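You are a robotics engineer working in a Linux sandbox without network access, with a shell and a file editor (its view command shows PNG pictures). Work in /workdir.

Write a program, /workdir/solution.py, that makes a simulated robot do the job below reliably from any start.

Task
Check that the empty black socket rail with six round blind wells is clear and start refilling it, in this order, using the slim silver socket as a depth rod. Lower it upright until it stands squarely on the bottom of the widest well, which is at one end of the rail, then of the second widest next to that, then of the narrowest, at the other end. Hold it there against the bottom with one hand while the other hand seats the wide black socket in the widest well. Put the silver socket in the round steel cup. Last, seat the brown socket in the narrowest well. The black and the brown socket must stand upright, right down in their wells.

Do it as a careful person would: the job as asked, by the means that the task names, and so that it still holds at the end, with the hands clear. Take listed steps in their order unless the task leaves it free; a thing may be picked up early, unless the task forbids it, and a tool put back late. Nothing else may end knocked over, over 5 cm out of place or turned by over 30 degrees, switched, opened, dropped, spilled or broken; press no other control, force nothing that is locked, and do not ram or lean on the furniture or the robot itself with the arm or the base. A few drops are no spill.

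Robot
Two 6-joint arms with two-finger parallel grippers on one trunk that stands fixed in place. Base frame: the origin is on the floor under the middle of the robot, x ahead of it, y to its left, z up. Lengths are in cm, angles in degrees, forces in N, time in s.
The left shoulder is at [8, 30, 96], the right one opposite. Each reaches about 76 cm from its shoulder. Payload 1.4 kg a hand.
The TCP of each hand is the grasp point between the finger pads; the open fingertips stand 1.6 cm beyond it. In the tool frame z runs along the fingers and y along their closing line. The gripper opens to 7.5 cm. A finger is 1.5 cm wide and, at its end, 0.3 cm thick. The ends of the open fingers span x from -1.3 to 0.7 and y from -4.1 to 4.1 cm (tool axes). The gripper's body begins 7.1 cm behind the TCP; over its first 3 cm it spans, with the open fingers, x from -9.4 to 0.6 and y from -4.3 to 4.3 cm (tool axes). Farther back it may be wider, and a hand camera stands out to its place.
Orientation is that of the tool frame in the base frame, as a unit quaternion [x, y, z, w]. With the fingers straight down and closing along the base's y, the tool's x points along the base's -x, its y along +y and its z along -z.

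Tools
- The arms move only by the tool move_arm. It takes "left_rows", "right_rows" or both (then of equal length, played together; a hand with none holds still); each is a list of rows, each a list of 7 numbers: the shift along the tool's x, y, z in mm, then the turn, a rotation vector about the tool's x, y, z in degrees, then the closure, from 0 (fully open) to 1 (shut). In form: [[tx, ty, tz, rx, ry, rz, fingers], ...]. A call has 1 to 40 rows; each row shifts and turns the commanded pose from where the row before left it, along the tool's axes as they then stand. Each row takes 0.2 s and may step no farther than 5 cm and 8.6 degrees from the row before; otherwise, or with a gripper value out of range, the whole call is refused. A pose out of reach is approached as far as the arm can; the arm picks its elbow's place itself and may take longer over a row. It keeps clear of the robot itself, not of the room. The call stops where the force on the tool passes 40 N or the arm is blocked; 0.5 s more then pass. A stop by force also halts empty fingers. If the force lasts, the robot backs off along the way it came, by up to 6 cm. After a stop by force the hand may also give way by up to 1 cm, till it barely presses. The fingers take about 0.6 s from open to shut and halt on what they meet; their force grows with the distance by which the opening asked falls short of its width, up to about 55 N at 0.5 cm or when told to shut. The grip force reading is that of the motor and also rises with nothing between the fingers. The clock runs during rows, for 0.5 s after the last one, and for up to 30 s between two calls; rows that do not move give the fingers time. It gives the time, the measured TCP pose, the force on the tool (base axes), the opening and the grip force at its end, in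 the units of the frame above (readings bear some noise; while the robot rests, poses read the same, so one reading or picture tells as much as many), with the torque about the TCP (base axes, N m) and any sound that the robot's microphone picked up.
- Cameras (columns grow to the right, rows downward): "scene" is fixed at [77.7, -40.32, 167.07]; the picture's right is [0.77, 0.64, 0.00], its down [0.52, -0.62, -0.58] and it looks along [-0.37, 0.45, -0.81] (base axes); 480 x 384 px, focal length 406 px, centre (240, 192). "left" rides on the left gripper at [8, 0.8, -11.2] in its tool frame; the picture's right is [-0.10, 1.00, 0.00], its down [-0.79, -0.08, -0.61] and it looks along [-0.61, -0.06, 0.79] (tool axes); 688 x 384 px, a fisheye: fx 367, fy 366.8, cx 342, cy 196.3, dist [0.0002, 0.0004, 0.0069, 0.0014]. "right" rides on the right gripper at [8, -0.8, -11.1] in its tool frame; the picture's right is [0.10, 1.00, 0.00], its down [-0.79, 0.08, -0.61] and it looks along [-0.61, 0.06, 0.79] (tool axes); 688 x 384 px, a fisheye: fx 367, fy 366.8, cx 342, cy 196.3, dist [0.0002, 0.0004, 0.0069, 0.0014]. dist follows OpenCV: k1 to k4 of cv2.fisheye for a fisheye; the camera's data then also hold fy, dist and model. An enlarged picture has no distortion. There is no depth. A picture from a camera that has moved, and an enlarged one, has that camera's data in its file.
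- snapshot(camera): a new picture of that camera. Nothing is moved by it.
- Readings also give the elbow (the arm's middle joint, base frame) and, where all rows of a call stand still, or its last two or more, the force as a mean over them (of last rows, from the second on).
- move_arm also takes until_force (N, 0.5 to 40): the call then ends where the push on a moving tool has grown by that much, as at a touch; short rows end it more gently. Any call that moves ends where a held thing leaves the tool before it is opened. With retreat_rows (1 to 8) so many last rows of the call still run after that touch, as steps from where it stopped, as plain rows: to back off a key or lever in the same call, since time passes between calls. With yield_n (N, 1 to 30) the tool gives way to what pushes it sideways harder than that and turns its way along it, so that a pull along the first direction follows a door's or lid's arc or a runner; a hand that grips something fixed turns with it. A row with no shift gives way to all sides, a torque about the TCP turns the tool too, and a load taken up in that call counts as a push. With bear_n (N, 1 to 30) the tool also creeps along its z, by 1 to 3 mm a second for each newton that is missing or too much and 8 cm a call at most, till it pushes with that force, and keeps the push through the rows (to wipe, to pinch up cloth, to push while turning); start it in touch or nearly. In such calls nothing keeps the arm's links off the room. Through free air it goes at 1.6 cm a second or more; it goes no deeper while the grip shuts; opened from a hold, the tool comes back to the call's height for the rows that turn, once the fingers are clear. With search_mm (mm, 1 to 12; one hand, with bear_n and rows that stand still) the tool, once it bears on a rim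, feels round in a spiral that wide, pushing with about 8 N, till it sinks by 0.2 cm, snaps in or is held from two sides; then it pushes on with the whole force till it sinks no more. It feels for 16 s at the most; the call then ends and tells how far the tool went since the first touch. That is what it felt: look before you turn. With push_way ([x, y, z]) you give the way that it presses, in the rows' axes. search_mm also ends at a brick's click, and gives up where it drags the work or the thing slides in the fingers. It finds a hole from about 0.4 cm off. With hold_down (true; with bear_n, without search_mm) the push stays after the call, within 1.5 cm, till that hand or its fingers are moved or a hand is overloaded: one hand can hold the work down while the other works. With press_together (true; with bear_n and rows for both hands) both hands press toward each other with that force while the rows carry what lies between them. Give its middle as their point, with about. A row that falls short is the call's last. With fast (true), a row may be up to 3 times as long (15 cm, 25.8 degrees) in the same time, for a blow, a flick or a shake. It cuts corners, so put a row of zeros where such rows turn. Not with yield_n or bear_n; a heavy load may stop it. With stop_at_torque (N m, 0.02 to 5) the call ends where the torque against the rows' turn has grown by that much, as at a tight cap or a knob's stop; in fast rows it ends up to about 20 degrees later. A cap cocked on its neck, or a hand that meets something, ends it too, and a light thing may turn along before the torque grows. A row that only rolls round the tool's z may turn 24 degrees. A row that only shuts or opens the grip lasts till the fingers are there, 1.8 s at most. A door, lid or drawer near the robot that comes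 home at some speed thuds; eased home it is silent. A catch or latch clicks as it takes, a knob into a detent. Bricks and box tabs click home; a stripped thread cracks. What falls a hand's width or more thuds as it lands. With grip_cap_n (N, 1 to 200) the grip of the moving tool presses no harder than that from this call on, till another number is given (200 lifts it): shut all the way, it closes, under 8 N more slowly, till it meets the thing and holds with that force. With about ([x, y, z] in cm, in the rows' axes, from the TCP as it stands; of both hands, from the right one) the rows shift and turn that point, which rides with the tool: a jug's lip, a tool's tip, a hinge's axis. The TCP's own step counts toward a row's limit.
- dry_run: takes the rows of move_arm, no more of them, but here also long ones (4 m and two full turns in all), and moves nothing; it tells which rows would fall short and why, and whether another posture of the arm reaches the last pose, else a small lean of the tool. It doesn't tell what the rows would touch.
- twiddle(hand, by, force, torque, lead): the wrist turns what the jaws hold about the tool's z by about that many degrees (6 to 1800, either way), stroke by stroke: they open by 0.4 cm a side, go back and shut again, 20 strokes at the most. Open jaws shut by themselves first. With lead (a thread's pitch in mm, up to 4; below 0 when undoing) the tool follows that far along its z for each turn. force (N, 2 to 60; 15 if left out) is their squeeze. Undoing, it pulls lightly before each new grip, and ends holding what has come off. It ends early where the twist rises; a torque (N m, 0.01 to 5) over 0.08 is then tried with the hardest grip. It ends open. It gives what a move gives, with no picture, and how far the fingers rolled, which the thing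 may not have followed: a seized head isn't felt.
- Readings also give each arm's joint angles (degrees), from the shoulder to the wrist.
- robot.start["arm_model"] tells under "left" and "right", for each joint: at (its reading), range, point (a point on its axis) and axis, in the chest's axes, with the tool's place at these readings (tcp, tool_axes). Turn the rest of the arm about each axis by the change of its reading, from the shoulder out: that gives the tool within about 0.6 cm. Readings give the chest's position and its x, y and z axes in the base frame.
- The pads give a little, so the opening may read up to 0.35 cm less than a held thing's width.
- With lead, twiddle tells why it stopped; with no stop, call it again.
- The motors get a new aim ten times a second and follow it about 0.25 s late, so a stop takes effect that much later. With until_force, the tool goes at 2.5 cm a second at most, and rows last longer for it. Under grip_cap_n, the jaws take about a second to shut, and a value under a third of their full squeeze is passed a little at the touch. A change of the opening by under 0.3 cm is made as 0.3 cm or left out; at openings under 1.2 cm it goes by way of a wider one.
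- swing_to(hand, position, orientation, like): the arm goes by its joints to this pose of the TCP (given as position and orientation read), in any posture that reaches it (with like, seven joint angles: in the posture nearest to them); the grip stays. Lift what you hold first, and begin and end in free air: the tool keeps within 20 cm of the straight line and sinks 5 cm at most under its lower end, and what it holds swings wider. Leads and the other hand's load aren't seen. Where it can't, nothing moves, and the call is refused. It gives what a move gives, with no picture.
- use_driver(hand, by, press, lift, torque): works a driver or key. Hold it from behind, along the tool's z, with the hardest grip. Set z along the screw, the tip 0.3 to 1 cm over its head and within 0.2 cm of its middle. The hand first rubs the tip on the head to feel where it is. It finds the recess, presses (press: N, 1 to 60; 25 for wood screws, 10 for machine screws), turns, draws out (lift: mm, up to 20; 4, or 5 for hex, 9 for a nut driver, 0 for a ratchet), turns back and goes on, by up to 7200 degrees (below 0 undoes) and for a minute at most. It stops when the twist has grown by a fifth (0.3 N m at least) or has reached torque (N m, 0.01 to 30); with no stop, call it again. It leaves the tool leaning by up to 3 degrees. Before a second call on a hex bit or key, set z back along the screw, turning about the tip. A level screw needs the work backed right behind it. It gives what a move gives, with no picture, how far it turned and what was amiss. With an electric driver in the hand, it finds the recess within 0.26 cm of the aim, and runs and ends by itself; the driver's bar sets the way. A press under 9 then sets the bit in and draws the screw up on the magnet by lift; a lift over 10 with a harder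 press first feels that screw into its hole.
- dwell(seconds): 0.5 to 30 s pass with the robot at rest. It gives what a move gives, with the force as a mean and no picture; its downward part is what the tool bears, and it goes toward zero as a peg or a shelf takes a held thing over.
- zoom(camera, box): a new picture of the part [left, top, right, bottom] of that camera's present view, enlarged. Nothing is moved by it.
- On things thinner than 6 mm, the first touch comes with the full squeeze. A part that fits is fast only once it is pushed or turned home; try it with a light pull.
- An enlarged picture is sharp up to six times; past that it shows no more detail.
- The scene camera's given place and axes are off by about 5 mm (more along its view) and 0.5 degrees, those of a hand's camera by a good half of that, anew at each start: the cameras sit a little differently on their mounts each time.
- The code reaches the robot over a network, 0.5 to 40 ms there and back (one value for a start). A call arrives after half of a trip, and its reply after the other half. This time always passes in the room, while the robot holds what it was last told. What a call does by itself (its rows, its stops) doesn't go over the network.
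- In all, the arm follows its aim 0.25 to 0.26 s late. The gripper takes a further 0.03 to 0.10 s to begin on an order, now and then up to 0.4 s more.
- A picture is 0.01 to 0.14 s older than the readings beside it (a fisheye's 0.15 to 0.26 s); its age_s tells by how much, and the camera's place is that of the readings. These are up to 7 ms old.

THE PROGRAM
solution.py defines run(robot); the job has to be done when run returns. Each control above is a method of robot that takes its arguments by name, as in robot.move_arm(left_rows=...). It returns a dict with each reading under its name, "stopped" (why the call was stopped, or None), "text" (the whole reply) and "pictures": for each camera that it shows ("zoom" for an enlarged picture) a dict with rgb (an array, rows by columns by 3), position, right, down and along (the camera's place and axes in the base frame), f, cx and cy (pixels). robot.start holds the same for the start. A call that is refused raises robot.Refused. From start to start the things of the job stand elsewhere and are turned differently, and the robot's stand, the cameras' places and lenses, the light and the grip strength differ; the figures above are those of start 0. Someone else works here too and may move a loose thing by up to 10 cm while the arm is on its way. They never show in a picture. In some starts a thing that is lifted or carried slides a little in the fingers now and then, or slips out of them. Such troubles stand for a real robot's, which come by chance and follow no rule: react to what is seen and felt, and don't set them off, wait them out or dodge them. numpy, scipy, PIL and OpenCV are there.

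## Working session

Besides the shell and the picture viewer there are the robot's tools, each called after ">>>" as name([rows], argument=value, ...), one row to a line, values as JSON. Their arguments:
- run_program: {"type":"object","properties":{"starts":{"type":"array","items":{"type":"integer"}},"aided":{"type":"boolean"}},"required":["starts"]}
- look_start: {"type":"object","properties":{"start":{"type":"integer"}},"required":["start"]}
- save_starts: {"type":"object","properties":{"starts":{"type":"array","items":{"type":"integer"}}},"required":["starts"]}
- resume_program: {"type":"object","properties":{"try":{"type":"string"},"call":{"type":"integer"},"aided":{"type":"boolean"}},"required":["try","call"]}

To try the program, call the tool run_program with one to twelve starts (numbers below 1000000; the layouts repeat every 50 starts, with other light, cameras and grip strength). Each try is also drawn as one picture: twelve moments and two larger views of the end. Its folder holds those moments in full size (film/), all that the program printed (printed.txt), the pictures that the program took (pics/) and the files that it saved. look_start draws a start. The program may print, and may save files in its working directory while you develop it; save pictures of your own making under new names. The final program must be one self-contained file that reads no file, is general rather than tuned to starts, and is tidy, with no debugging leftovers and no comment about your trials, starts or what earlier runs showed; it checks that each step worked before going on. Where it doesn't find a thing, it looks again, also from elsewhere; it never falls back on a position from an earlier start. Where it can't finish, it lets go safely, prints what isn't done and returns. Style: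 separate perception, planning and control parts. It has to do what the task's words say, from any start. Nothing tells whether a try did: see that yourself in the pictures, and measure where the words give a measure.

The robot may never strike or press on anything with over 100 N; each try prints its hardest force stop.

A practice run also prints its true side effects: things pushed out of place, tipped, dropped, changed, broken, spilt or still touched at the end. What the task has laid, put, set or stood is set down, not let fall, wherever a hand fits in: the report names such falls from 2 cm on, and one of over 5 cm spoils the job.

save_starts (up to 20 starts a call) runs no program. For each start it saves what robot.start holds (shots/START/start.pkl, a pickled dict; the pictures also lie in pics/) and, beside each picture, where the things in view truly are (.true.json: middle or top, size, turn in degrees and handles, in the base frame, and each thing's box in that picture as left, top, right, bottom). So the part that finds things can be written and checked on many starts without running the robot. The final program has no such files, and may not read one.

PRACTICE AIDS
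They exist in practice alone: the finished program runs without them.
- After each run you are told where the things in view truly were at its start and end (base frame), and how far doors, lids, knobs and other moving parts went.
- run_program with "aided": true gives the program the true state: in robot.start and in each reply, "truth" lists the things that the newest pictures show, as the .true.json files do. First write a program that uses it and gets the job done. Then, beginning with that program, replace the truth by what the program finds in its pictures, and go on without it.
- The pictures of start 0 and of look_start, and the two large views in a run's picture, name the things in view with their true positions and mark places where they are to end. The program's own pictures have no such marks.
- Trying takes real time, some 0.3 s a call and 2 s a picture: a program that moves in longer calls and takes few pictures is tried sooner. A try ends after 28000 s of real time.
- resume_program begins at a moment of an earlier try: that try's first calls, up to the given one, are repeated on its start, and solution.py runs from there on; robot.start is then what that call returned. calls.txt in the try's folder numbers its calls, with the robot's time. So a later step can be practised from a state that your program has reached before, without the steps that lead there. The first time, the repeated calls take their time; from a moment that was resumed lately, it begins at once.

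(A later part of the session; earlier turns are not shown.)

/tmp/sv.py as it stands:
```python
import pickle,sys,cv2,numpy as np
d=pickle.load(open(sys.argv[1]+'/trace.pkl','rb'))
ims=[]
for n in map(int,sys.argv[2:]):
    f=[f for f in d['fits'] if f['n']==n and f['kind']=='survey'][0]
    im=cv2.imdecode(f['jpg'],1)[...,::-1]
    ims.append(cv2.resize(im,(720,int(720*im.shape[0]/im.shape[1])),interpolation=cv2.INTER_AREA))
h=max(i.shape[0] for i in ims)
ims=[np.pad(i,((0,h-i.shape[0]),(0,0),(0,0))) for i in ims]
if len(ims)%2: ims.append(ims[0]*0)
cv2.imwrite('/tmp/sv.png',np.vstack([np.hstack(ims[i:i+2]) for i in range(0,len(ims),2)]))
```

```bash
cd /workdir; cat src/00_head.py src/10_geometry.py src/40_camera.py; cat src/50_plan.py
```

```text
"""Sound three wells of the socket rail with the silver socket, then seat two sockets.

The arms are soft and their readings are a centimetre or two off, so all fine work is done
by eye. Each thing has a model of its edges, which is fitted to enlarged pictures. The scene
camera finds the things; a hand's camera then tells where that hand, and the socket in it,
truly are in relation to them. Touch is felt as a hand that stops following its command.

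Lengths are in cm, in the base frame unless another is named.
"""
from collections import namedtuple
from contextlib import suppress
from copy import copy
from itertools import product

import cv2
import numpy as np
from scipy.ndimage import gaussian_filter1d
from scipy.spatial.transform import Rotation

BENCH = 86.0                              # height of the bench top
WORK_AREA = ((28, 88), (-46, 42))         # the part of it that is searched, in x and y


class Mishap(Exception):
    """A step did not work out; it may be tried again, once the `lost` things have been found."""

    def __init__(self, text, *lost):
        super().__init__(text)
        self.lost = list(lost)


# ======================================================================
# Geometry
# ======================================================================

UP = np.array([0.0, 0.0, 1.0])
LEVEL = np.array([1.0, 1.0, 0.0])


def unit(v):
    return np.asarray(v, float) / (np.linalg.norm(v) + 1e-12)


def turn(v):
    """Rotation matrix of a rotation vector (radians)."""
    return cv2.Rodrigues(np.asarray(v, float))[0]


def yaw(degrees):
    return turn(np.radians(degrees) * UP)


def heading_of(v):
    return np.degrees(np.arctan2(v[1], v[0]))


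def turn_vector(R):
    return Rotation.from_matrix(R).as_rotvec()


def turn_onto(a, b):
    """The least rotation that takes direction a to direction b."""
    axis = np.cross(unit(a), unit(b))
    return turn(unit(axis) * np.arctan2(np.linalg.norm(axis), unit(a) @ unit(b)))


def degrees_between(a, b):
    return np.degrees(np.arccos(np.clip(unit(a) @ unit(b), -1, 1)))


class Pose:
    """A rigid placement; `a @ b` composes poses or carries points."""

    def __init__(self, p=(0, 0, 0), R=np.eye(3)):
        self.p, self.R = np.array(p, float), np.array(R, float)

    def __matmul__(self, other):
        if isinstance(other, Pose):
            return Pose(self.R @ other.p + self.p, self.R @ other.R)
        return np.asarray(other, float) @ self.R.T + self.p

    @property
    def axis(self):
        return self.R[:, 2]

    @property
    def lean(self):
        return degrees_between(self.axis, UP)

    @property
    def lying(self):
        return self.lean > 50

    def inverse(self):
        return Pose(-self.R.T @ self.p, self.R.T)

    def shifted(self, by):
        return Pose(self.p + by, self.R)

    def turned(self, R, about):
        return Pose(about + R @ (self.p - about), R @ self.R)

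    def towards(self, other, share):
        swing = turn_vector(other.R @ self.R.T)
        return Pose(self.p + share * (other.p - self.p), turn(share * swing) @ self.R)

    def gap(self, other):
        """Distance (cm) and angle (degrees) to another pose."""
        return (np.linalg.norm(other.p - self.p),
                np.degrees(np.linalg.norm(turn_vector(other.R @ self.R.T))))


def spread(shift, angle, axes=np.eye(3)):
    """Covariance of a pose from standard deviations (cm, degrees) along `axes`."""
    deviation = np.r_[np.broadcast_to(shift, 3), np.radians(np.broadcast_to(angle, 3))]
    frame = np.kron(np.eye(2), axes)
    return frame @ np.diag(deviation ** 2) @ frame.T


def circle(radius, height, count=16):
    angle = np.linspace(0, 2 * np.pi, count, endpoint=False)
    return np.c_[radius * np.cos(angle), radius * np.sin(angle), np.full(count, height)]


def grid(*axes):
    return np.array(list(product(*axes)), float)


# ======================================================================
# Perception: taking pictures
# ======================================================================

SCENE_DOUBT = spread(0.8, 0.6)      # how well the scene camera's pose is known
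HAND_DOUBT = spread(1.8, 3.0)       # and that of a hand's camera, before it has seen anything


def camera_pose(picture):
    axes = np.column_stack([picture["right"], picture["down"], picture["along"]])
    return Pose(picture["position"], Rotation.from_matrix(axes).as_matrix())


def scene_view(robot, tiles=4):
    """The scene camera's picture of the work area, put together from enlarged parts."""
    whole = robot.start["pictures"]["scene"]
    pose, (height, width) = camera_pose(whole), whole["rgb"].shape[:2]
    spots = grid(*(np.arange(low, high, 2.0) for low, high in WORK_AREA), (BENCH, BENCH + 5))
    size = np.array([width, height]) // tiles
    needed = {tuple(cell) for cell in (View(whole, pose).project(spots)[0] // size).astype(int)}
    rgb = cv2.resize(whole["rgb"], None, fx=tiles, fy=tiles)
    for column, row in sorted(needed & set(product(range(tiles), repeat=2))):
        box = np.r_[size * (column, row), size * (column + 1, row + 1)].tolist()
        part = robot.zoom(camera="scene", box=box)["pictures"]["zoom"]["rgb"]
        rgb[row * height:(row + 1) * height, column * width:(column + 1) * width] = part
    return View({"rgb": rgb, **{key: tiles * whole[key] for key in ("f", "cx", "cy")}}, pose)


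class HandCamera:
    """The fisheye camera on a hand; `mount` is its pose in the tool frame."""

    def __init__(self, robot, side, tool):
        self.robot, self.side = robot, side
        self.lens = robot.start["pictures"][side]
        self.mount = tool.inverse() @ camera_pose(self.lens)
        self.checked = False

    def view(self, tool, points, margin):
        """An enlarged picture that takes in `points` and `margin` cm round them."""
        pose = tool @ self.mount
        local = pose.inverse() @ points
        across = np.linalg.norm(local[:, :2], axis=1)[:, None] + 1e-9
        pixels = self.lens["f"] * local[:, :2] / across * np.arctan2(across, local[:, 2:])
        pixels += (self.lens["cx"], self.lens["cy"])
        room = self.lens["f"] * margin / np.linalg.norm(local, axis=1).min()
        size = np.array(self.lens["rgb"].shape[1::-1])
        low = np.clip(pixels.min(0) - room, (100, 0), size - (160, 60))
        high = np.clip(pixels.max(0) + room, low + 60, size - (100, 0))
        reply = self.robot.zoom(camera=self.side, box=np.r_[low, high].astype(int).tolist())
        return View(reply["pictures"]["zoom"], pose)

    def check_mount(self):
        """Correct the mount by where the fully open fingers appear."""
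        view = self.view(Pose(), FINGERS.corners, 0.6)
        match = locate(view, FINGERS, Belief(Pose(), spread(0.3, 0.3), np.zeros(3)), 0.8)
        if match.score > 0.6:
            self.mount, self.checked = match.pose.inverse() @ self.mount, True


# ======================================================================
# Planning
# ======================================================================

PINCH = np.array([0.1, 0.0, 1.2])       # where a socket's axis crosses the pads (tool frame)
FINGERTIP = np.array([0.6, 0.0, 1.6])   # the lowest corner of a tilted hand
PLAY = 2.4                              # how much wider than a socket the fingers open
ABOVE_ALL = 8.0                         # height over the bench that clears all things of the job
LEAST_SLACK = 0.2                       # of an arm's reach that a pose must leave
LANE = 24.0                             # beyond this |y| tall things may stand in a wrist's way

Berth = namedtuple("Berth", "foot lean drop cost")   # a place to bring a socket to


class World:
    """Where the things stand. A socket in a hand has no place."""

    def __init__(self):
        self.places = {}
        self.seated = {}                  # socket: its well
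        self.clutter = np.empty((0, 3))   # tops of unknown things
        self.front = np.inf               # the least x at which there is known to be bench

    def put(self, shape, pose):
        self.places[shape] = pose
        for socket, well in list(self.seated.items()):
            self.seat(socket, well)

    def seat(self, socket, well):
        self.seated[socket] = well
        self.places[socket] = Pose(self.bottom(well))

    def take(self, socket):
        self.seated.pop(socket, None)
        return self.places.pop(socket)

    def bottom(self, well):
        return self.places[RAIL] @ RAIL.bottom(well)

    def in_cup(self, shape):
        return (shape in self.places and CUP in self.places and shape is not CUP
                and self.places[shape].gap(self.places[CUP])[0] < CUP.RADIUS - 1)

    def hidden_below(self, shape):
        """The height up to which the walls of a well, or of the cup, may hide a thing."""
        if shape in self.seated:
            return BENCH + RAIL.RIM
        return BENCH + CUP.RIM - 0.5 if self.in_cup(shape) else -np.inf

    def wells_round(self, socket):
        """The wells close to a socket's place that are wide enough for it, nearest first."""
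        if socket not in self.places:
            return []
        gaps = {well: np.linalg.norm(self.bottom(well) - self.places[socket].p)
                for well, (_, radius) in enumerate(RAIL.WELLS) if radius > socket.radius}
        return sorted((well for well in gaps if gaps[well] < 2.8), key=gaps.get)

    def tops(self, without):
        return np.vstack([np.empty((0, 3))] + [pose @ shape.tops for shape, pose in self.places.items()
                                               if shape not in without])


class Reach:
    """How far an arm reaches, worked out from the places of its joints."""

    def __init__(self, start, side):
        model = start["arm_model"][side]
        chest = Pose(start["chest position"], np.transpose(start["chest axes"]))
        base, shoulder, _, elbow, knuckle, _, roll = np.array(model["point"])
        tool = Pose(model["tcp"], np.transpose(model["tool_axes"]))
        wrist = roll + tool.axis * ((model["point"][5] - roll) @ tool.axis)
        self.base = chest @ (base * LEVEL + shoulder * UP)
        self.offset = np.linalg.norm((shoulder - base) * LEVEL)
        self.upper, self.fore, self.link = np.linalg.norm(
            [elbow - shoulder, knuckle - elbow, wrist - knuckle], axis=1)
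        self.wrist = tool.inverse() @ wrist
        self.most_bend = (degrees_between(knuckle - elbow, tool.axis)
                          + model["range"][4][1] - model["at"][4])
        self.most_roll = model["range"][6][1]

    def outward(self, point):
        return unit((point - self.base) * LEVEL)

    def bearing(self, point):
        return heading_of(point - self.base)

    def slack(self, pose):
        """About how many cm are to spare at this pose: in the arm's length, the wrist's bend and its roll."""
        wrist = pose @ self.wrist
        plane = np.array([self.outward(wrist), UP])
        along = unit(plane @ pose.axis)
        out, up = plane @ (wrist - self.base) - self.link * along - (self.offset, 0)
        span = np.hypot(out, up)
        cosine = (self.fore ** 2 + span ** 2 - self.upper ** 2) / (2 * self.fore * span)
        bend = np.arctan2(up, out) - np.arccos(np.clip(cosine, -1, 1)) - np.arctan2(*along[::-1])
        roll = 90 - heading_of(np.cross(UP, plane[0]) @ pose.R)
        return (self.upper + self.fore - span, (self.most_bend - 5 - np.degrees(bend)) / 4,
                (self.most_roll - 5 - abs((roll + 180) % 360 - 180)) / 4)

    def pull_in(self, pose, spare):
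        """The shift towards the shoulder that leaves the arm `spare` cm of its length."""
        return -max(0, spare - self.slack(pose)[0]) * self.outward(pose.p)


def tool_axes(heading, tilt):
    """Fingers tilted from straight down towards `heading`, closing along a level line."""
    return yaw(heading) @ turn([0, -np.radians(tilt), 0]) @ np.diag([-1.0, 1.0, -1.0])


def pinching(point, R):
    """The tool pose with axes `R` that has `point` between its pads, or as nearly as the bench allows."""
    pose = Pose(point - R @ PINCH, R)
    lowest = (pose @ [FINGERTIP, FINGERTIP - (1.6, 0, 0)])[:, 2].min()
    return pose.shifted(max(0, BENCH + 0.05 - lowest) * UP)


def standoff(pose, height):
    """The pose raised by `height`; beyond the first few cm it also draws back."""
    return pose.shifted(height * UP + 0.6 * max(0, height - 3.5) * unit(pose.R[:, 0] * LEVEL))


# Balls (x, y, z and radius, in the tool frame) that fill out a hand
CAMERA_BALLS = grid((5, 8.4), (-0.8, 0.8), (-11.8,), (1.9,))
BODY_BALLS = np.vstack([grid((-2.4, -6.5), (-2, 2), (-9.8,), (3.2,)),
                        grid((-8.4,), (-4, -1.4, 1.4, 4), (-6.6,), (1.2,)),
                        grid((-4.4,), (0,), (-15, -21, -27), (5,)), CAMERA_BALLS])


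def hand_balls(width):
    z = np.linspace(1.0, -6.0, 11)
    radius = np.interp(z, (-6, 1), (2.4, 0.6))
    fingers = [np.c_[0.6 - radius, side * (width / 2 + 0.25 * radius), z, radius] for side in (-1, 1)]
    slanted_edges = [np.c_[0.7 * z - 1.3, 0 * z + side * width / 2, z, 0 * z + 0.5] for side in (-1, 0, 1)]
    return np.vstack(fingers + slanted_edges + [BODY_BALLS])


def clearance(pose, balls, tops):
    """Least gap between the balls and upright columns that end at `tops`."""
    gaps = (pose @ balls[:, :3])[:, None] - tops
    gaps[..., 2] = np.maximum(gaps[..., 2], 0)
    return np.min(np.linalg.norm(gaps, axis=2) - balls[:, 3:], initial=np.inf)


def cheapest(options):
    return min(options, key=lambda option: option[0])


class Planner:
    """Chooses poses for one hand that it can reach and that keep it clear of things."""

    SLANTS = (0, -12, 12, -25, 25, -40, 40)      # headings tried, from straight outward

    def __init__(self, reach, world, as_read, other_hand):
        self.reach, self.world, self.as_read = reach, world, as_read
        centres, radii = other_hand @ BODY_BALLS[:, :3], BODY_BALLS[:, 3]
        self.busy = np.vstack([centre + circle(radius, radius, 6) for centre, radius in zip(centres, radii)])

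    def obstacles(self, without):
        return np.vstack([self.world.tops(without), self.busy])

    def slack(self, pose):
        """What the arm has to spare as it comes down to this pose."""
        return min(self.reach.slack(self.as_read(pose.shifted(3 * UP))))

    def cost(self, pose, width, tops):
        slack = self.slack(pose)
        if slack < LEAST_SLACK:
            return np.inf
        lowest = np.min((pose @ BODY_BALLS[:, :3])[:, 2] - BODY_BALLS[:, 3])
        gap = min(clearance(pose, hand_balls(width), tops), lowest - BENCH - 0.5)
        if gap < 0:
            return np.inf
        unsure = clearance(pose, CAMERA_BALLS, self.world.clutter)
        astray = abs((pose @ self.reach.wrist)[1]) - max(LANE, abs(pose.p[1]) + 2)
        return (0.3 * max(0, 3.2 - slack) ** 2 + 1.5 * max(0, 1.3 - gap) ** 2
                + 0.4 * np.clip(1 - unsure, 0, 2) ** 2 + 0.5 * max(0, astray) ** 2)

    def holding(self, grip, berth, slant):
        """The tool pose that holds a socket, gripped at `grip`, in a berth."""
        R = tool_axes(self.reach.bearing(berth.foot) + slant, 30)
        lean = np.radians(berth.lean)
        axis = np.cos(lean) * UP - np.sin(lean) * self.reach.outward(berth.foot)
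        R = turn_onto(R @ grip.axis, axis) @ R
        return Pose(berth.foot - R @ grip.p, R)

    def delivery(self, socket, grip, berths):
        """Cost, berth and slant of the best way to bring a gripped socket to one of `berths`."""
        tops = self.obstacles(without=(socket, RAIL))
        best = (np.inf, None, 0)
        for berth, slant in product(berths, self.SLANTS):
            cost = berth.cost + 0.01 * abs(slant)
            if cost < best[0]:
                cost += self.cost(self.holding(grip, berth, slant), 2 * socket.radius + 1, tops)
                best = cheapest([best, (cost, berth, slant)])
        return best

    def toll(self, socket, grip, errands):
        """Cost of bringing a gripped socket to one berth of each list in `errands`."""
        return sum(self.delivery(socket, grip, berths)[0] for berths in errands)

    def grasp(self, socket, place, errands):
        """Cost and tool pose of the best grasp of a socket by its top that also serves `errands`."""
        tops = self.obstacles(without=(socket,))
        sides = [(0.01 * abs(slant), yaw(self.reach.bearing(place.p) + slant)) for slant in self.SLANTS]
        if place.lying:
            sides = [(0, yaw(heading_of(place.axis)) @ ON_ITS_SIDE)]
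            tops = np.vstack([tops, self.world.clutter])      # the hand's body comes low
        best = (np.inf, None)
        for shallow, tilt in product((0, 0.5, 1), range(15, 64, 3)):
            R = tool_axes(0, tilt)
            point = place @ ((socket.height - socket.bite + shallow + (R @ (PINCH - FINGERTIP))[2]) * UP)
            options = [(cost, pinching(point, side @ R)) for cost, side in sides]
            cost, pose = cheapest((cost + self.cost(pose, 2 * socket.radius + PLAY, tops), pose)
                                  for cost, pose in options)
            cost += 0.03 * abs(tilt - 24) + 8 * shallow ** 3
            if cost < best[0]:
                best = cheapest([best, (cost + self.toll(socket, pose.inverse() @ place, errands), pose)])
        return best

    def shunt(self, socket, place):
        """Tool poses that take a lying socket and lay it where it can be stood up, or nearer to that.

        The wrist can stand it up only if it lies close by and across the arm.
        """
        tops, middle = self.obstacles(without=(socket,)), place @ (socket.height / 2 * UP)
        close_by, moves = self.reach.base + 44 * self.reach.outward(middle * (1, 0.4, 1)), []
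        for berth in self.on_bench(socket, close_by, within=21)[:50]:
            shift = (berth.foot - middle) * LEVEL
            detour = 8 + 0.3 * max(0, 15 - np.linalg.norm(shift))    # more may be possible farther off
            for across in (-105, -90, -55, 55, 90, 105):
                swing = self.reach.bearing(berth.foot) + across - heading_of(place.axis)
                move = Pose().turned(yaw(swing), middle).shifted(shift)
                moves.append((berth.cost + 2 * min(detour, self.grasp(socket, move @ place, [])[0]), move))
        options = [(np.inf, None)]
        for angle, tilt in product(range(0, 360, 90), range(0, 60, 10)):
            pick = pinching(middle, tool_axes(heading_of(place.axis) + angle, tilt))
            width = socket.span(pick.inverse() @ place) + PLAY
            first = self.cost(pick, width, tops)
            options += [(first + cost + self.cost(move @ pick, width, tops), (pick, move @ pick))
                        for cost, move in moves if first < np.inf and move.gap(Pose())[1] < 130]
        return cheapest(options)[1]

    def headway(self, socket, grip, pose, sag=0.0):
        """The height over the bench at which a socket's foot can be carried past this pose."""
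        balls = np.vstack([np.r_[grip @ (socket.radius * UP), socket.radius], hand_balls(2 * socket.radius)])
        centres, foot, tops = pose @ balls[:, :3], pose @ grip.p, self.world.tops(without=(socket,))
        near = np.linalg.norm((centres[:, None] - tops) * LEVEL, axis=2) < balls[:, 3:] + 1.8
        known = (tops[:, 2] - (centres[:, 2:] - balls[:, 3:] - foot[2]))[near]
        unknown = self.world.clutter[np.linalg.norm((self.world.clutter - foot) * LEVEL, axis=1) < 1.2, 2]
        return min(ABOVE_ALL, np.max(np.r_[known + sag, unknown] - BENCH, initial=0.9) + 2.1)

    def ramp(self, socket, grip, start, goal):
        """The least heights of the foot at the two ends of a straight way from `start` to `goal`.

        The hand may sag on the way, unless the arm stretches.
        """
        shares = np.linspace(0, 1, 20)
        sag = 0.0 if (goal.p - start.p) @ self.reach.outward(start.p) > 2 else 0.8
        needs = np.array([self.headway(socket, grip, start.towards(goal, share), sag) for share in shares])
        last = max(needs[10:].max(), (goal @ grip.p)[2] - BENCH)
        return np.max((needs - shares * last)[:10] / (1 - shares[:10])), last

    def lookout(self, spot, slant):
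        """A pose from which the camera has the bench round `spot` in view, if there is room for it."""
        heading = self.reach.bearing(spot) + slant
        pose = Pose(spot * LEVEL + yaw(heading) @ (-10, 0, BENCH + 15), tool_axes(heading, 22))
        pose = pose.shifted(self.reach.pull_in(pose, 4))
        return pose if self.cost(pose, FINGERS.OPEN, self.busy) < 2 else None

    def in_well(self, well, lean=0):
        return [Berth(self.world.bottom(well), lean, 0, 0)]

    def on_bench(self, socket, near, leans=(0,), within=9):
        """Free spots on the bench round `near`."""
        def gap(spot, tops):
            return np.linalg.norm((tops - spot) * LEVEL, axis=1).min(initial=99)

        tops, steps, berths = self.world.tops(without=(socket,)), np.arange(-within, within + 1, 3), []
        for spot in near * LEVEL + grid(steps, steps, (BENCH,)):
            inland = spot[0] - self.world.front
            if inland > 0 and gap(spot, tops) > socket.radius + 1.5:
                cost = (0.1 * np.linalg.norm((spot - near) * LEVEL) + 0.2 * max(0, 3 - inland)
                        + 0.3 * max(0, 6 - gap(spot, tops)) + max(0, 3 - gap(spot, self.world.clutter)))
                berths += [Berth(spot, lean, 0, cost + 0.1 * abs(lean)) for lean in leans]
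        return sorted(berths, key=lambda berth: berth.cost)

    def in_cup(self):
        """Upright on the cup's floor if that can be reached, else nearer, leaning or higher."""
        middle = self.world.places[CUP].p + CUP.FLOOR * UP
        berths = [Berth(middle - near * self.reach.outward(middle) + drop * UP, lean, drop,
                        0.15 * near + 0.06 * lean + (drop > 0) + drop ** 2)
                  for near, lean, drop in product((0, 1, 2, 2.8), (0, 10, 20, 30), (0, 0.7, 1.4, 2.2, 3))]
        return sorted(berths, key=lambda berth: berth.cost)
```

```bash
cd /workdir; cat src/70_hand.py; cat src/60_arm.py
```

```text
# ======================================================================
# Control: what one hand can do
# ======================================================================

class Hand:
    """An arm with its camera, and the socket that it holds."""

    LEANS = (0, -5, -10)     # from which a socket that is let go on the bench still rights itself
    PRESS = 1.7              # how far the command goes on past the bottom of a well that is sounded

    def __init__(self, robot, side, world):
        self.side, self.world = side, world
        self.arm = Arm(robot, side)
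        self.camera = HandCamera(robot, side, self.arm.reading)
        self.held = self.grip = None     # the socket, and a Belief of it in the tool frame
        self.source = self.toll = None   # where it stood, and the planned cost of carrying it

    @property
    def planner(self):
        return Planner(self.arm.reach, self.world, self.arm.as_read, self.arm.other.pose)

    # ----- looking -----

    def view(self, points, margin, subject):
        """A picture of `points`, with all that may hide `subject` marked."""
        tool = self.arm.pose
        view = self.camera.view(tool, points, margin)
        for part in FINGERS.parts(self.arm.width):
            view.block(tool @ part, 0)
        if self.held and self.held is not subject:
            view.block(tool @ self.grip.pose @ self.held.corners, 0)
        for shape, place in self.world.places.items():
            if shape not in (subject, RAIL) and not (shape is CUP and self.world.in_cup(subject)):
                view.block(place @ shape.corners)
        return view

    def sight(self, shape, focus=None, least=0.0):
        """Correct the hand's pose by where a known thing appears, if the share `least` of it is in view."""
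        place = self.world.places[shape]
        points = place @ shape.corners
        if focus is not None:
            points = place @ shape.tops
            points = points[np.linalg.norm(points - focus, axis=1) < 9]
            points = np.vstack([points, points - 2 * UP])
        radius = min(6.5, 0.6 + 3 * np.sqrt(np.trace(self.arm.cov[:3, :3]) / 3))
        belief = Belief(place, self.arm.cov + spread(0.1, 0.3), self.arm.pose.p)
        view, floor = self.view(points, radius, shape), self.world.hidden_below(shape)
        if isinstance(shape, Socket) and radius < 1.5:
            least = 0.25      # if it is hidden from here, the last look still holds
        if view.contour(shape, place, floor).share < least:
            return
        match = follow(view, shape, belief, radius, spread(0.8, 1), 0.1, floor)
        seen = match.pose
        if shape is not RAIL:       # a round thing doesn't tell how it is turned
            seen = Pose(seen.p, turn_onto(place.axis, seen.axis) @ place.R)
        pose = place @ seen.inverse() @ self.arm.pose
        if match.score < shape.convincing or not self.arm.may_be_at(pose):
            raise Mishap(f"the {shape.name} is not where it was", shape)
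        self.arm.correct(pose, match.cov)

    def survey(self, spot, slant, subject):
        """Go and take a picture of the bench round `spot`; None if the hand has no room there."""
        pose = self.planner.lookout(spot, slant)
        if pose is None:
            return None
        self.arm.mistrust(keep=0)     # else the errors of places and of the hand feed on each other
        self.travel(pose)
        self.arm.open(FINGERS.OPEN)
        if subject is not RAIL and RAIL in self.world.places:
            with suppress(Mishap):
                self.sight(RAIL, least=0.5)
        return self.view(spot + circle(11, 1), 3, subject)

    def gripping(self):
        return bool(self.held) and abs(self.arm.width - self.held.span(self.grip.pose) + 0.12) < 0.35

    def feel_grip(self):
        if not self.gripping():
            raise Mishap(f"the {self.held.name} is not in the {self.side} hand")

    def check_grip(self, floor=-np.inf):
        """See how the socket sits in the fingers now."""
        self.feel_grip()
        tool, frame = self.arm.pose, np.kron(np.eye(2), self.arm.pose.R)
        expected = tool @ self.grip.pose
        view = self.view(expected @ self.held.corners, 1.2, self.held)
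        belief = Belief(expected, frame @ (self.grip.cov + spread(0.02, 0.3)) @ frame.T, tool @ PINCH)
        match = follow(view, self.held, belief, 0.3, spread((0.4, 0.05, 0.4), (1, 9, 1), tool.R), 0.04, floor)
        if match.score > 0.75 * self.held.convincing:
            self.grip = Belief(tool.inverse() @ match.pose, frame.T @ match.cov @ frame, PINCH)
            self.arm.tip = self.grip.pose.p

    def down_in(self, well, within):
        """Whether a socket is held in a well, with its foot so near to the bottom."""
        off = self.arm.pose @ self.arm.tip - self.world.bottom(well)
        return bool(self.held) and np.hypot(*off[:2]) < 1.2 and abs(off[2]) < within

    def stands_in(self, well):
        """Look whether the held socket is upright on the bottom of a well."""
        self.arm.wait(1.5)
        self.check_grip(BENCH + RAIL.RIM)
        self.sight(RAIL, self.world.bottom(well))
        return self.down_in(well, 0.2) and (self.arm.pose @ self.grip.pose).lean < 4

    def look_into(self, well, socket):
        """Look for a socket in a well; tells whether it is there, and whether upright and right down."""
        seat = Pose(self.world.bottom(well))
        self.sight(RAIL, seat.p)
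        view, play = self.view(seat @ socket.corners, 1.8, socket), RAIL.WELLS[well][1] - socket.radius
        down, askew = (
            locate(view, socket, Belief(pose, spread((play, play, 0.4), (lean, lean, 0.1)), pose.p),
                   1.0, BENCH + RAIL.RIM) for pose, lean in ((seat, 3), (seat.shifted(1.2 * UP), 7)))
        match = askew if askew.score > down.score + 0.1 else down
        off, there = match.pose.p - seat.p, match.score > socket.convincing
        home = np.hypot(*off[:2]) < play + 0.3 and -0.4 < off[2] < 0.22 and match.pose.lean < 4
        return there, there and home

    def look_in_rail(self, socket):
        """If a socket has left the hand above the rail, see whether it stands in a well there."""
        self.world.seated.pop(socket, None)
        for well in self.world.wells_round(socket):
            if self.look_into(well, socket)[0]:
                return self.world.seat(socket, well)

    # ----- moving -----

    def withdraw(self, height=ABOVE_ALL):
        """Go up until the fingers, or the foot of what they hold, are so high over the bench."""
        start = self.arm.pose
        present = (start @ self.arm.tip)[2] - BENCH
        if present < height - 0.4:
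            if present < CUP.RIM:       # it may be inside or round something
                self.arm.settle(standoff(start, min(height - present, 3.5)), across=0.6, degrees=4)
            self.arm.settle(standoff(start, height - present), across=0.6, degrees=4, spare=1.2)

    def travel(self, goal):
        """Go to `goal`, or to above it if things ask for that; a socket is carried low."""
        first = last = ABOVE_ALL
        if self.held:
            first, last = self.planner.ramp(self.held, self.grip.pose, self.arm.pose, goal)
        self.withdraw(first)
        wanting = BENCH + last - (goal @ self.arm.tip)[2]
        self.arm.settle(goal.shifted(max(0, wanting) * UP), across=1.0, height=1.0, degrees=5, spare=1.2)

    def park(self, swing=0):
        """Fold the arm back, turned `swing` degrees away from the other one."""
        base = self.arm.reach.base
        heading = swing * np.sign(base[1])
        self.travel(Pose(base * LEVEL + yaw(heading) @ (23, 0, BENCH + 17), tool_axes(heading, 25)))

    def get_ready(self):
        """Come up from the pose at the start, park, and check the camera against the open fingers."""
        self.arm.settle(Pose(self.arm.pose.p * LEVEL + (BENCH + 11) * UP, tool_axes(0, 20)), 1.0, 1.0, 5)
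        self.park()
        self.camera.check_mount()

    def back_off(self):
        """Come up clear of things after a mishap, with or without the socket."""
        self.arm.wait(1.0)
        if self.held and not self.gripping():
            self.release()
        height = self.planner.headway(self.held, self.grip.pose, self.arm.pose) if self.held else ABOVE_ALL
        self.withdraw(height)
        self.arm.mistrust()

    def give_up(self):
        """Stand down what the hand holds, in a free spot or else where it is, and get clear."""
        with suppress(Mishap):
            self.back_off()
            if self.held:
                self.set_aside()
        with suppress(Mishap):
            if self.held:
                self.let_down()
            self.park()

    # ----- handling -----

    def pick(self, socket, plan):
        """Go to a socket by eye, close the fingers on it and lift it; `plan` gives the grasp."""
        place, grasp = self.world.places[socket], plan()
        if grasp is None:
            raise Mishap(f"the {self.side} hand has no way to take the {socket.name}")
        self.arm.cov = self.arm.cov + spread((1, 1, 0.3), 0.5)
        self.travel(standoff(grasp, 9))
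        if not self.camera.checked:
            self.arm.open(FINGERS.OPEN)
            self.camera.check_mount()
        self.sight(socket)
        grasp = plan() or grasp
        if self.planner.slack(grasp) < LEAST_SLACK:
            raise Mishap(f"the {socket.name} is out of the {self.side} hand's reach")
        self.arm.open(socket.span(grasp.inverse() @ place) + PLAY)
        for height in (5, 2.9):
            self.arm.settle(standoff(grasp, height), across=0.25)
            self.sight(socket)
        for height in (0.8, 0, 0):
            self.arm.settle(standoff(grasp, height), across=0.12, height=0.25, degrees=1.5)
            self.sight(socket)
        if np.linalg.norm(self.arm.miss(grasp)[0]) > 0.6:
            raise Mishap(f"the {self.side} hand did not get round the {socket.name}")
        self.held, self.source, self.toll = socket, self.world.take(socket).p, 0.0
        self.grip = Belief(self.arm.pose.inverse() @ place, spread(0.15, 2.5), PINCH)
        self.arm.open(0)
        self.grip = self.grip._replace(pose=self.arm.pose.inverse() @ place)
        self.arm.tip = self.grip.pose.p
        self.feel_grip()
        self.arm.rise(2.2)
        self.check_grip()
        return grasp.inverse() @ place

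    def take(self, socket, errands):
        """Take up a socket in a way that suits the berths in `errands`."""
        grip = self.pick(socket, lambda: self.planner.grasp(socket, self.world.places[socket], errands)[1])
        self.toll = self.planner.toll(socket, grip, errands)

    def fingertip(self):
        """Height of the fingertips over the foot of the held socket."""
        return (self.grip.pose.inverse() @ FINGERTIP)[2]

    def fetch(self, socket, errands):
        """Get a socket in hand; stand it down and take it anew if it has slid too far."""
        for _ in range(3):
            if self.held:
                toll = self.planner.toll(socket, self.grip.pose, errands)
                if socket.height - self.fingertip() > 1.0 and toll < 1.3 * self.toll + 0.7:
                    return
                self.set_aside()
            self.take(socket, errands)

    def approach(self, berths, landmark, rim):
        """Bring the held socket over the best of `berths`, to just above height `rim`."""
        _, berth, slant = self.planner.delivery(self.held, self.grip.pose, berths)
        if berth is None:
            raise Mishap(f"the {self.side} hand can't bring the {self.held.name} to its place")

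        def goal(height):
            """The tool pose with the socket's foot at this height over the bench."""
            pose = self.planner.holding(self.grip.pose, berth, slant)
            return standoff(pose, BENCH + height - berth.foot[2])

        def look():
            self.check_grip()
            if landmark:
                self.sight(landmark, berth.foot if landmark is RAIL else None)

        if landmark or np.hypot(*self.arm.miss(goal(0))[0][:2]) > 1.5:
            self.arm.cov = self.arm.cov + spread((0.7, 0.7, 0.2), 0.5)
            self.travel(goal(rim + 2.2))
            look()
        self.arm.settle(goal(rim + 2.2), across=0.25)
        look()
        return berth, goal

    def lower_into(self, well, press, lean=0):
        """Lower the held socket into a well until it, or the fingers, bear on the rail."""
        socket = self.held
        berth, goal = self.approach(self.planner.in_well(well, lean), RAIL, RAIL.RIM)
        room = RAIL.WELLS[well][1] - socket.radius
        outward = self.arm.reach.outward(berth.foot)
        depth = RAIL.RIM - RAIL.FLOOR
        for nudge in (-0.15, -0.15, -0.3, 0, -0.2, 0.15):      # a hand splays outward as it presses
            for _ in range(3):
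                above = goal(RAIL.RIM + 0.9).shifted(nudge * outward)
                self.arm.settle(above, across=max(0.07, 0.35 * room), height=0.45, degrees=1.3)
                self.check_grip()
                self.sight(RAIL, berth.foot)
                shift, swing = self.arm.miss(goal(RAIL.RIM + 0.9).shifted(nudge * outward))
                if np.hypot(*shift[:2]) < max(0.12, 0.5 * room) and np.degrees(np.linalg.norm(swing)) < 2:
                    break
            if np.hypot(*shift[:2]) > room + 0.5:
                raise Mishap(f"the {self.side} hand can't bring the {socket.name} over the well")
            bottom = goal(RAIL.FLOOR).shifted(nudge * outward)
            if self.arm.sink(bottom, 1.0, depth, depth - 0.6) < depth - 0.6:
                touch = max(0, depth - self.fingertip())
                if self.arm.sink(bottom, press, touch) > touch + 0.45:
                    raise Mishap(f"the {socket.name} sticks in the well")
                return self.feel_grip()
            self.arm.rise(1.5)
        raise Mishap(f"the {socket.name} does not go into the well")

    def release(self):
        """Let go of the socket where it stands."""
        self.arm.ease()
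        socket, self.held, self.arm.tip = self.held, None, PINCH
        self.world.put(socket, socket.resting(self.arm.pose @ self.grip.pose))
        self.arm.open(max(self.arm.width, socket.span(self.grip.pose)) + 1.2)

    def let_down(self):
        """Lower the socket, just as it is held, until it bears on something, and let go."""
        pose = self.arm.pose
        lowest = (pose @ self.grip.pose @ self.held.corners)[:, 2].min()
        self.arm.sink(pose.shifted((BENCH - lowest) * UP), 0.7, 0.8, -2.5)
        self.release()

    def sound(self, well):
        """Stand the silver socket on the bottom of a well and stay there, pressing on it."""
        self.lower_into(well, self.PRESS, lean=-self.arm.NOD)     # the hand tips back as it presses
        if not self.stands_in(well):
            raise Mishap("the silver socket does not stand squarely on the bottom of the well")

    def keeps_down(self, well):
        """Whether the socket is still pressed onto a well's bottom; renews a push that a stop took off."""
        if not self.down_in(well, 0.8):
            return False
        if not self.arm.load.any():
            self.sight(RAIL, self.world.bottom(well))
            aim = self.world.bottom(well) - 0.15 * self.arm.reach.outward(self.arm.pose.p)
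            self.arm.sink(self.arm.pose.shifted(aim - self.arm.pose @ self.arm.tip), self.PRESS)
        return self.stands_in(well)

    def seat(self, well):
        """Put the held socket down in a well."""
        socket = self.held
        self.lower_into(well, 0.5)
        self.release()
        self.world.seat(socket, well)
        self.arm.rise(3.5)
        if not self.look_into(well, socket)[1]:
            raise Mishap(f"the {socket.name} does not stand right down in its well")

    def stand(self, berths):
        """Stand the held socket on the bench."""
        socket = self.held
        goal = self.approach(berths, None, 0)[1]
        if self.arm.sink(goal(0), 0.7, 0.3, -3) > 3:
            raise Mishap(f"something is in the way of the {socket.name}")
        self.feel_grip()
        self.release()
        self.arm.rise(3)
        self.sight(socket)

    def set_aside(self):
        """Stand the held socket in a free spot; if it isn't held for that, lay it down."""
        berths = self.planner.on_bench(self.held, self.source, self.LEANS)
        if self.planner.toll(self.held, self.grip.pose, [berths]) < np.inf:
            return self.stand(berths)
        self.let_down()
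        raise Mishap(f"the {self.side} hand had to lay its socket down")

    def stand_up(self, socket):
        """Stand a fallen socket up, or else lay it so that this becomes possible."""
        place = self.world.places[socket]
        errands = [self.planner.on_bench(socket, place.p, self.LEANS)]
        if self.planner.grasp(socket, place, errands)[0] < 8:
            self.take(socket, errands)
            self.withdraw()
            return self.set_aside()
        poses = self.planner.shunt(socket, place)
        self.pick(socket, lambda: poses and poses[0])
        self.travel(poses[1])
        self.let_down()

    def put_in_cup(self):
        socket = self.held
        berth, goal = self.approach(self.planner.in_cup(), CUP, CUP.RIM)
        self.arm.settle(goal(CUP.RIM + 0.5), across=0.2)
        self.sight(CUP)
        self.arm.settle(goal(berth.foot[2] - BENCH + 1.5), across=0.2)
        self.arm.sink(goal(berth.foot[2] - BENCH), 0.7, 0.2, 0.1 if berth.drop else -1.5)
        self.feel_grip()
        off = self.arm.pose @ self.arm.tip - berth.foot
        if np.hypot(*off[:2]) > 1.2 or off[2] > 1.2:
            raise Mishap(f"the {socket.name} does not get down into the cup")
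        self.release()
        self.withdraw(ABOVE_ALL + 2.5)
        self.sight(CUP if berth.lean or berth.drop else socket)      # it may have tipped out of sight


# ======================================================================
# Control: moving an arm
# ======================================================================

class Arm:
    """Steers one arm by its readings, corrected by what its camera has seen."""

    CORRECTIONS = 5    # the most moves that are spent on one goal
    STEP = 0.35        # by how much the command sinks at a time when feeling for a touch
    SPLAY, NOD = 0.55, 1.2        # cm outward and degrees upward that a hand gives, per cm pressed
    UNSEEN = spread(1.3, 3.0)     # how far the readings may be off

    def __init__(self, robot, side):
        self.robot, self.side = robot, side
        self.reach = Reach(robot.start, side)
        self.other = None                # the other arm
        self.read(robot.start)
        self.axes = self.reading.R       # the commanded orientation, along which rows count
        self.closure, self.fell_short = 0.0, False
        self.tip = PINCH                 # the point that is steered (tool frame)
        self.load = np.zeros(6)          # shift and turn of the command since the hand touched
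        self.error = Pose()              # of the readings: a shift in base axes, a turn in the tool's
        self.cov = self.UNSEEN

    def read(self, reply):
        self.reading = Pose(reply[self.side + "_position"],
                            Rotation.from_quat(reply[self.side + "_orientation"]).as_matrix())
        self.width = reply[self.side + "_grip_width"]

    @property
    def pose(self):
        return Pose(self.reading.p + self.error.p, self.reading.R @ self.error.R)

    def as_read(self, pose):
        """What the readings say when the hand is truly at `pose`."""
        return Pose(pose.p - self.error.p, pose.R @ self.error.R.T)

    def may_be_at(self, pose):
        distance, angle = self.reading.gap(pose)
        return distance < 6 and angle < 14

    def correct(self, pose, cov):
        self.error, self.cov = Pose(pose.p - self.reading.p, self.reading.R.T @ pose.R), cov

    def mistrust(self, keep=0.6):
        self.error, self.cov = Pose().towards(self.error, keep), self.UNSEEN

    def play(self, rows):
        before = self.reading
        reply = self.robot.move_arm(**{self.side + "_rows": rows})
        self.read(reply)
        distance, angle = before.gap(self.reading)
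        self.cov = self.cov + spread(min(1.2, 0.04 + 0.04 * distance + 0.02 * angle),
                                     min(2.5, 0.15 + 0.07 * distance + 0.05 * angle))
        self.fell_short = "out of reach" in reply["text"]
        if self.fell_short or Pose(R=self.axes).gap(Pose(R=self.reading.R))[1] > 8:
            self.axes = self.reading.R
        if reply["stopped"]:
            for arm in (self, self.other):       # both are now commanded to where they are read
                arm.read(reply)
                arm.axes, arm.load = arm.reading.R, np.zeros(6)
            raise Mishap(f"the {self.side} arm stopped: {reply['stopped']}")

    def push(self, shift, swing=np.zeros(3)):
        """Shift the command's tip, and turn the command about it."""
        start = Pose(R=self.axes)
        end = start.turned(turn(swing), start @ self.tip).shifted(shift)
        distance, angle = start.gap(end)
        stride = 1.2 if self.closure == 1 else 2.0      # gently with something in hand
        count = int(min(38, max(distance, angle / 2) / stride + 1))
        poses = [start.towards(end, np.sin(a) ** 2) for a in np.linspace(0, np.pi / 2, count + 1)]
        steps = [a.inverse() @ b for a, b in zip(poses, poses[1:])] + [Pose()] * 2
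        self.axes = end.R
        self.play([np.r_[10 * step.p, np.degrees(turn_vector(step.R)), self.closure].tolist()
                   for step in steps])

    def miss(self, goal):
        """Shift of the tip and turn that are still wanting to reach `goal`."""
        aim = self.as_read(goal)
        return aim @ self.tip - self.reading @ self.tip, turn_vector(aim.R @ self.reading.R.T)

    def settle(self, goal, across=0.4, height=0.5, degrees=2.5, spare=0.0):
        """Go to `goal` and keep correcting until the hand is that near; tells whether it is.

        The goal is drawn in to leave `spare` cm of the arm's length; a stretched arm steers badly.
        """
        self.ease()
        goal = goal.shifted(self.reach.pull_in(self.as_read(goal), spare))
        for attempt in range(self.CORRECTIONS + 1):
            shift, swing = self.miss(goal)
            distance, askew = np.linalg.norm(shift), np.degrees(np.linalg.norm(swing)) > degrees
            if np.hypot(*shift[:2]) < across and abs(shift[2]) < height and not askew:
                return True
            if attempt > 2 and distance > 2:
                raise Mishap(f"the {self.side} hand can't get where it should")
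            if attempt < self.CORRECTIONS:
                far = distance > 1.2
                rise = 1 if far else 0.7 if abs(shift[2]) > height / 2 else 0
                self.push(shift * (LEVEL * (1 if far else 0.85) + UP * rise),
                          swing * (1 if far or askew else 0.3))
            if self.fell_short:      # fingers that point more outward ask less of the wrist and the elbow
                relief = np.radians(8) * np.cross(self.reach.outward(goal.p), UP)
                goal = goal.turned(turn(relief), goal @ self.tip)
                self.push(np.zeros(3), relief)
        return False

    def sink(self, goal, press, touch=0.0, lowest=-1.5):
        """Go down the plumb line of `goal` until the hand bears on something or is `lowest` above it.

        It bears once the command has gone `press` cm on without it; that must be more while
        the hand is well above the height `touch` at which it should. Returns its height over `goal`.
        """
        outward = self.reach.outward(goal.p)
        brace = np.r_[-self.SPLAY * outward, np.radians(self.NOD) * np.cross(UP, outward)]
        shift, swing = self.miss(goal)
        while -shift[2] > lowest and -self.load[2] < press + 1.3 * (-shift[2] > touch + 0.45):
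            step = np.r_[0.8 * shift * LEVEL - self.STEP * UP, 0.5 * swing]
            if self.load[2] and -shift[2] < 1.0:
                step = step * (0.4, 0.4, 1, 0.6, 0.6, 0.6) + self.STEP * brace
            self.push(step[:3], step[3:])
            before, (shift, swing) = shift[2], self.miss(goal)
            step[2] += max(0, shift[2] - before)
            self.load = self.load + step if step[2] < -0.55 * self.STEP else np.zeros(6)
        return -shift[2]

    def ease(self):
        """Take the push off what the hand bears on."""
        load, self.load = self.load, np.zeros(6)
        if load.any():
            self.push(-load[:3], -load[3:])

    def rise(self, height):
        self.settle(self.pose.shifted(height * UP))

    def open(self, width):
        self.closure = float(np.clip(1 - width / FINGERS.OPEN, 0, 1))
        self.play([[0, 0, 0, 0, 0, 0, self.closure]] * 4)

    def wait(self, seconds):
        self.read(self.robot.dwell(seconds=seconds))
```

```bash
cd /workdir; cat dev/sv.py; echo -----; cat dev/t_cup.py; echo -----; cat dev/t_ho.py; echo ----; cat dev/build.sh; ls runs | tail -20; ls runs/040_start47; cat runs/040_start47/printed.txt; cat runs/040_start47/calls.txt | head -80
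```

```text
import sys,pickle; sys.path.insert(0,'dev'); from prog import *
def views(run,kind='survey'):
    d=pickle.load(open(f'runs/{run}/trace.pkl','rb'))
    for f in d['fits']:
        if f['kind']==kind:
            yield f,View(dict(rgb=cv2.imdecode(f['jpg'],1),f=f['f'],cx=f['c'][0],cy=f['c'][1]),Pose(*f['cam']))
def crop(v,p,r=9,size=330,shape=None,pose=None):
    c=v.project(np.array(p))[0]; k=r*v.pixels_per_cm(np.array(p)); s=size/(2*k)
    im=cv2.warpAffine(v.rgb,np.array([[s,0,size/2-s*c[0]],[0,s,size/2-s*c[1]]]),(size,size),flags=cv2.INTER_CUBIC)
    if shape:
        for q in v.contour(shape,pose).pixels: cv2.circle(im,tuple(((q-c)*s+size/2).round().astype(int).tolist()),0,(255,0,0),1)
    return im
if __name__=='__main__':
    ims=[]
    for f,v in views(sys.argv[1]):
        p=np.array(f['truth']['steel parts cup']['centre'])
        if v.sees(p[None])[0]: ims.append(crop(v,p)); print(f['n'],v.pose.p.round(0),end=' | ')
    ims=ims[:8]; ims+=[ims[0]*0]*(-len(ims)%4)
    cv2.imwrite('dev/a.png',np.vstack([np.hstack(ims[i:i+4]) for i in range(0,len(ims),4)])[...,::-1])
-----
from tl import *
import multiprocessing as mp
cv2.setNumThreads(1)
class Cup2(Cup):
    def __init__(s,**k): s.k=dict(ri=4.68,zi=4.97,ro=4.99,zo=4.88,rf=4.79,wi=1,wo=1,wf=.5,wfl=.7,far=0,wfar=.6); s.k.update(k)
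    def edges(self, eye):
        k=self.k; near = np.arctan2(eye[1], eye[0])
        return np.vstack([curved(k['zi'] * UP, k['ri'], near + np.pi, 1.5, None, 50, 1, k['wi']),
                          curved(k['zo'] * UP, k['ro'], near + np.pi, 1.45, None, 50, k['far'], k['wfar']),
                          curved(k['zo'] * UP, k['ro'], near, 1.5, None, 50, 1, k['wo']),
                          curved(0.03 * UP, k['rf'], near, 1.1, -UP, 40, 0, k['wf']),
                          flanks(eye, 4.96, 0.4, 4.7, 16, 0, k['wfl'])])
data=[];scenes=[]
for run in sorted(glob.glob('/workdir/runs/02[45]_*')):
    fs=fits(run)
    data+=[(run[-3:],f) for f in fs if f['kind']=='sight' and f['shape']=='steel cup']
    scenes+=[[f for f in fs if f['kind']=='survey'][0]]
if __name__=='__main__':
    C=Cup2(); ims=[]
    for run,f in data:
        if run in ('107','109'):
            v=mkview(f); b=mkbelief(f); b=b._replace(cov=b.cov+spread(.8,1)); m=locate(v,C,b,f['radius']+1); print(run,f['n'],m.score,m.pose.p-f['pose'][0])
            ims.append(draw(v,C,m.pose,size=620,g=.8,pad=1.05))
    sheet(ims,3)
-----
import sys,pickle,time; sys.path.insert(0,'dev'); from prog import *; from lay import layout
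np.set_printoptions(suppress=True,precision=2,linewidth=170)
N={SILVER:'deep socket',BLACK:'impact socket',BROWN:'wrench socket',RAIL:'socket rail',CUP:'steel parts cup'}
def setup(s,err=(0,0,0),pitch=0):
    st=pickle.load(open(f'shots/{s}/start.pkl','rb')); T=layout(s); w=World()
    for k,n in N.items(): w.put(k,Pose([*T[n]['centre'][:2],86],yaw(60)))
    w.front=min(p.p[0] for p in w.places.values())
    ar=lambda p: Pose(p.p-np.array(err),p.R@turn([0,np.radians(pitch),0]).T)
    L,R=[Planner(Reach(st,h),w,ar,Pose([29,y,103],tool_axes(0,25))) for h,y in(('left',-30),('right',30))]
    return w,L,R
if __name__=='__main__':
    w,L,R=setup(int(sys.argv[1])); src=w.take(SILVER).p
    print('front',w.front,'src',src)
    t0=time.time()
    for y in range(16,-20,-3):
        print('%3d'%y,' '.join('%5.1f'%R.grasp(SILVER,Pose([x,y,86]),[R.in_well(5),R.in_cup()])[0] for x in (47,50,53,56,59,62)))
    print(time.time()-t0)
    print([b.foot[:2] for b in L.on_bench(SILVER,src*(1,.5,1))[:8]])
----
#!/bin/bash
cd /workdir; cat src/*.py > dev/prog.py
if [ "$1" = final ]; then cp dev/prog.py solution.py; else cat dev/prog.py dev/trace.py $1 > solution.py; fi
python3 -c "import ast;ast.parse(open('solution.py').read())" && wc -l dev/prog.py
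039_start279
039_start280
039_start281
039_start282
039_start283
039_start284
039_start285
039_start287
039_start288
040_start40
040_start41
040_start42
040_start43
040_start44
040_start45
040_start46
040_start47
040_start48
040_start49
042_start47
calls.txt
film
film.png
pics
printed.txt
solution.py
Mishap: the right hand has no way to take the silver socket.
Mishap: the right hand has no way to take the silver socket.
Mishap: the right hand has no way to take the silver socket.
Mishap: the right hand has no way to take the silver socket.
Mishap: the right hand has no way to take the silver socket.
Mishap: the right hand has no way to take the silver socket.
Mishap: the right hand has no way to take the silver socket.
Mishap: the right hand has no way to take the silver socket.
Gave up (the right hand has no way to take the silver socket). Not done: sound the narrowest well; seat the black socket while the silver one is held down; put the silver socket in the cup; seat the brown socket.
1 2.1 s move_arm
2 4.5 s move_arm
3 4.5 s zoom
4 6.5 s move_arm
5 8.9 s move_arm
6 8.9 s zoom
7 9.0 s zoom
8 9.1 s zoom
9 9.1 s zoom
10 9.1 s zoom
11 9.1 s zoom
12 9.2 s zoom
13 9.2 s zoom
14 9.2 s zoom
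15 9.2 s zoom
16 9.3 s zoom
17 9.3 s zoom
18 9.3 s zoom
19 9.3 s zoom
20 29.3 s move_arm
21 30.6 s move_arm
22 30.6 s zoom
23 32.2 s zoom
24 35.6 s move_arm
25 37.9 s move_arm
26 39.2 s move_arm
27 39.2 s zoom
28 39.3 s zoom
29 43.0 s move_arm
30 44.4 s move_arm
31 44.4 s zoom
32 45.5 s zoom
33 49.2 s move_arm
34 50.5 s move_arm
35 50.6 s zoom
36 52.4 s zoom
37 55.0 s move_arm
38 56.4 s move_arm
39 56.4 s zoom
40 58.3 s zoom
41 63.6 s move_arm
42 67.5 s move_arm
43 67.5 s zoom
44 70.5 s move_arm
45 72.0 s move_arm
46 73.2 s move_arm
47 73.2 s zoom
48 75.1 s move_arm
49 76.2 s move_arm
50 77.3 s move_arm
51 77.4 s zoom
52 79.3 s move_arm
53 79.3 s zoom
54 81.1 s move_arm
55 81.1 s zoom
56 81.7 s zoom
57 83.4 s move_arm
58 84.8 s move_arm
59 86.1 s move_arm
60 86.1 s zoom
61 87.5 s move_arm
62 91.6 s move_arm
63 92.9 s move_arm
64 93.0 s zoom
65 93.2 s zoom
66 95.7 s move_arm
67 97.0 s move_arm
68 98.2 s move_arm
69 99.3 s move_arm
70 100.4 s move_arm
71 100.5 s zoom
72 100.7 s zoom
73 102.9 s move_arm
74 103.0 s zoom
75 103.2 s zoom
76 105.0 s move_arm
77 106.2 s move_arm
78 107.3 s move_arm
79 108.4 s move_arm
80 109.6 s move_arm
```

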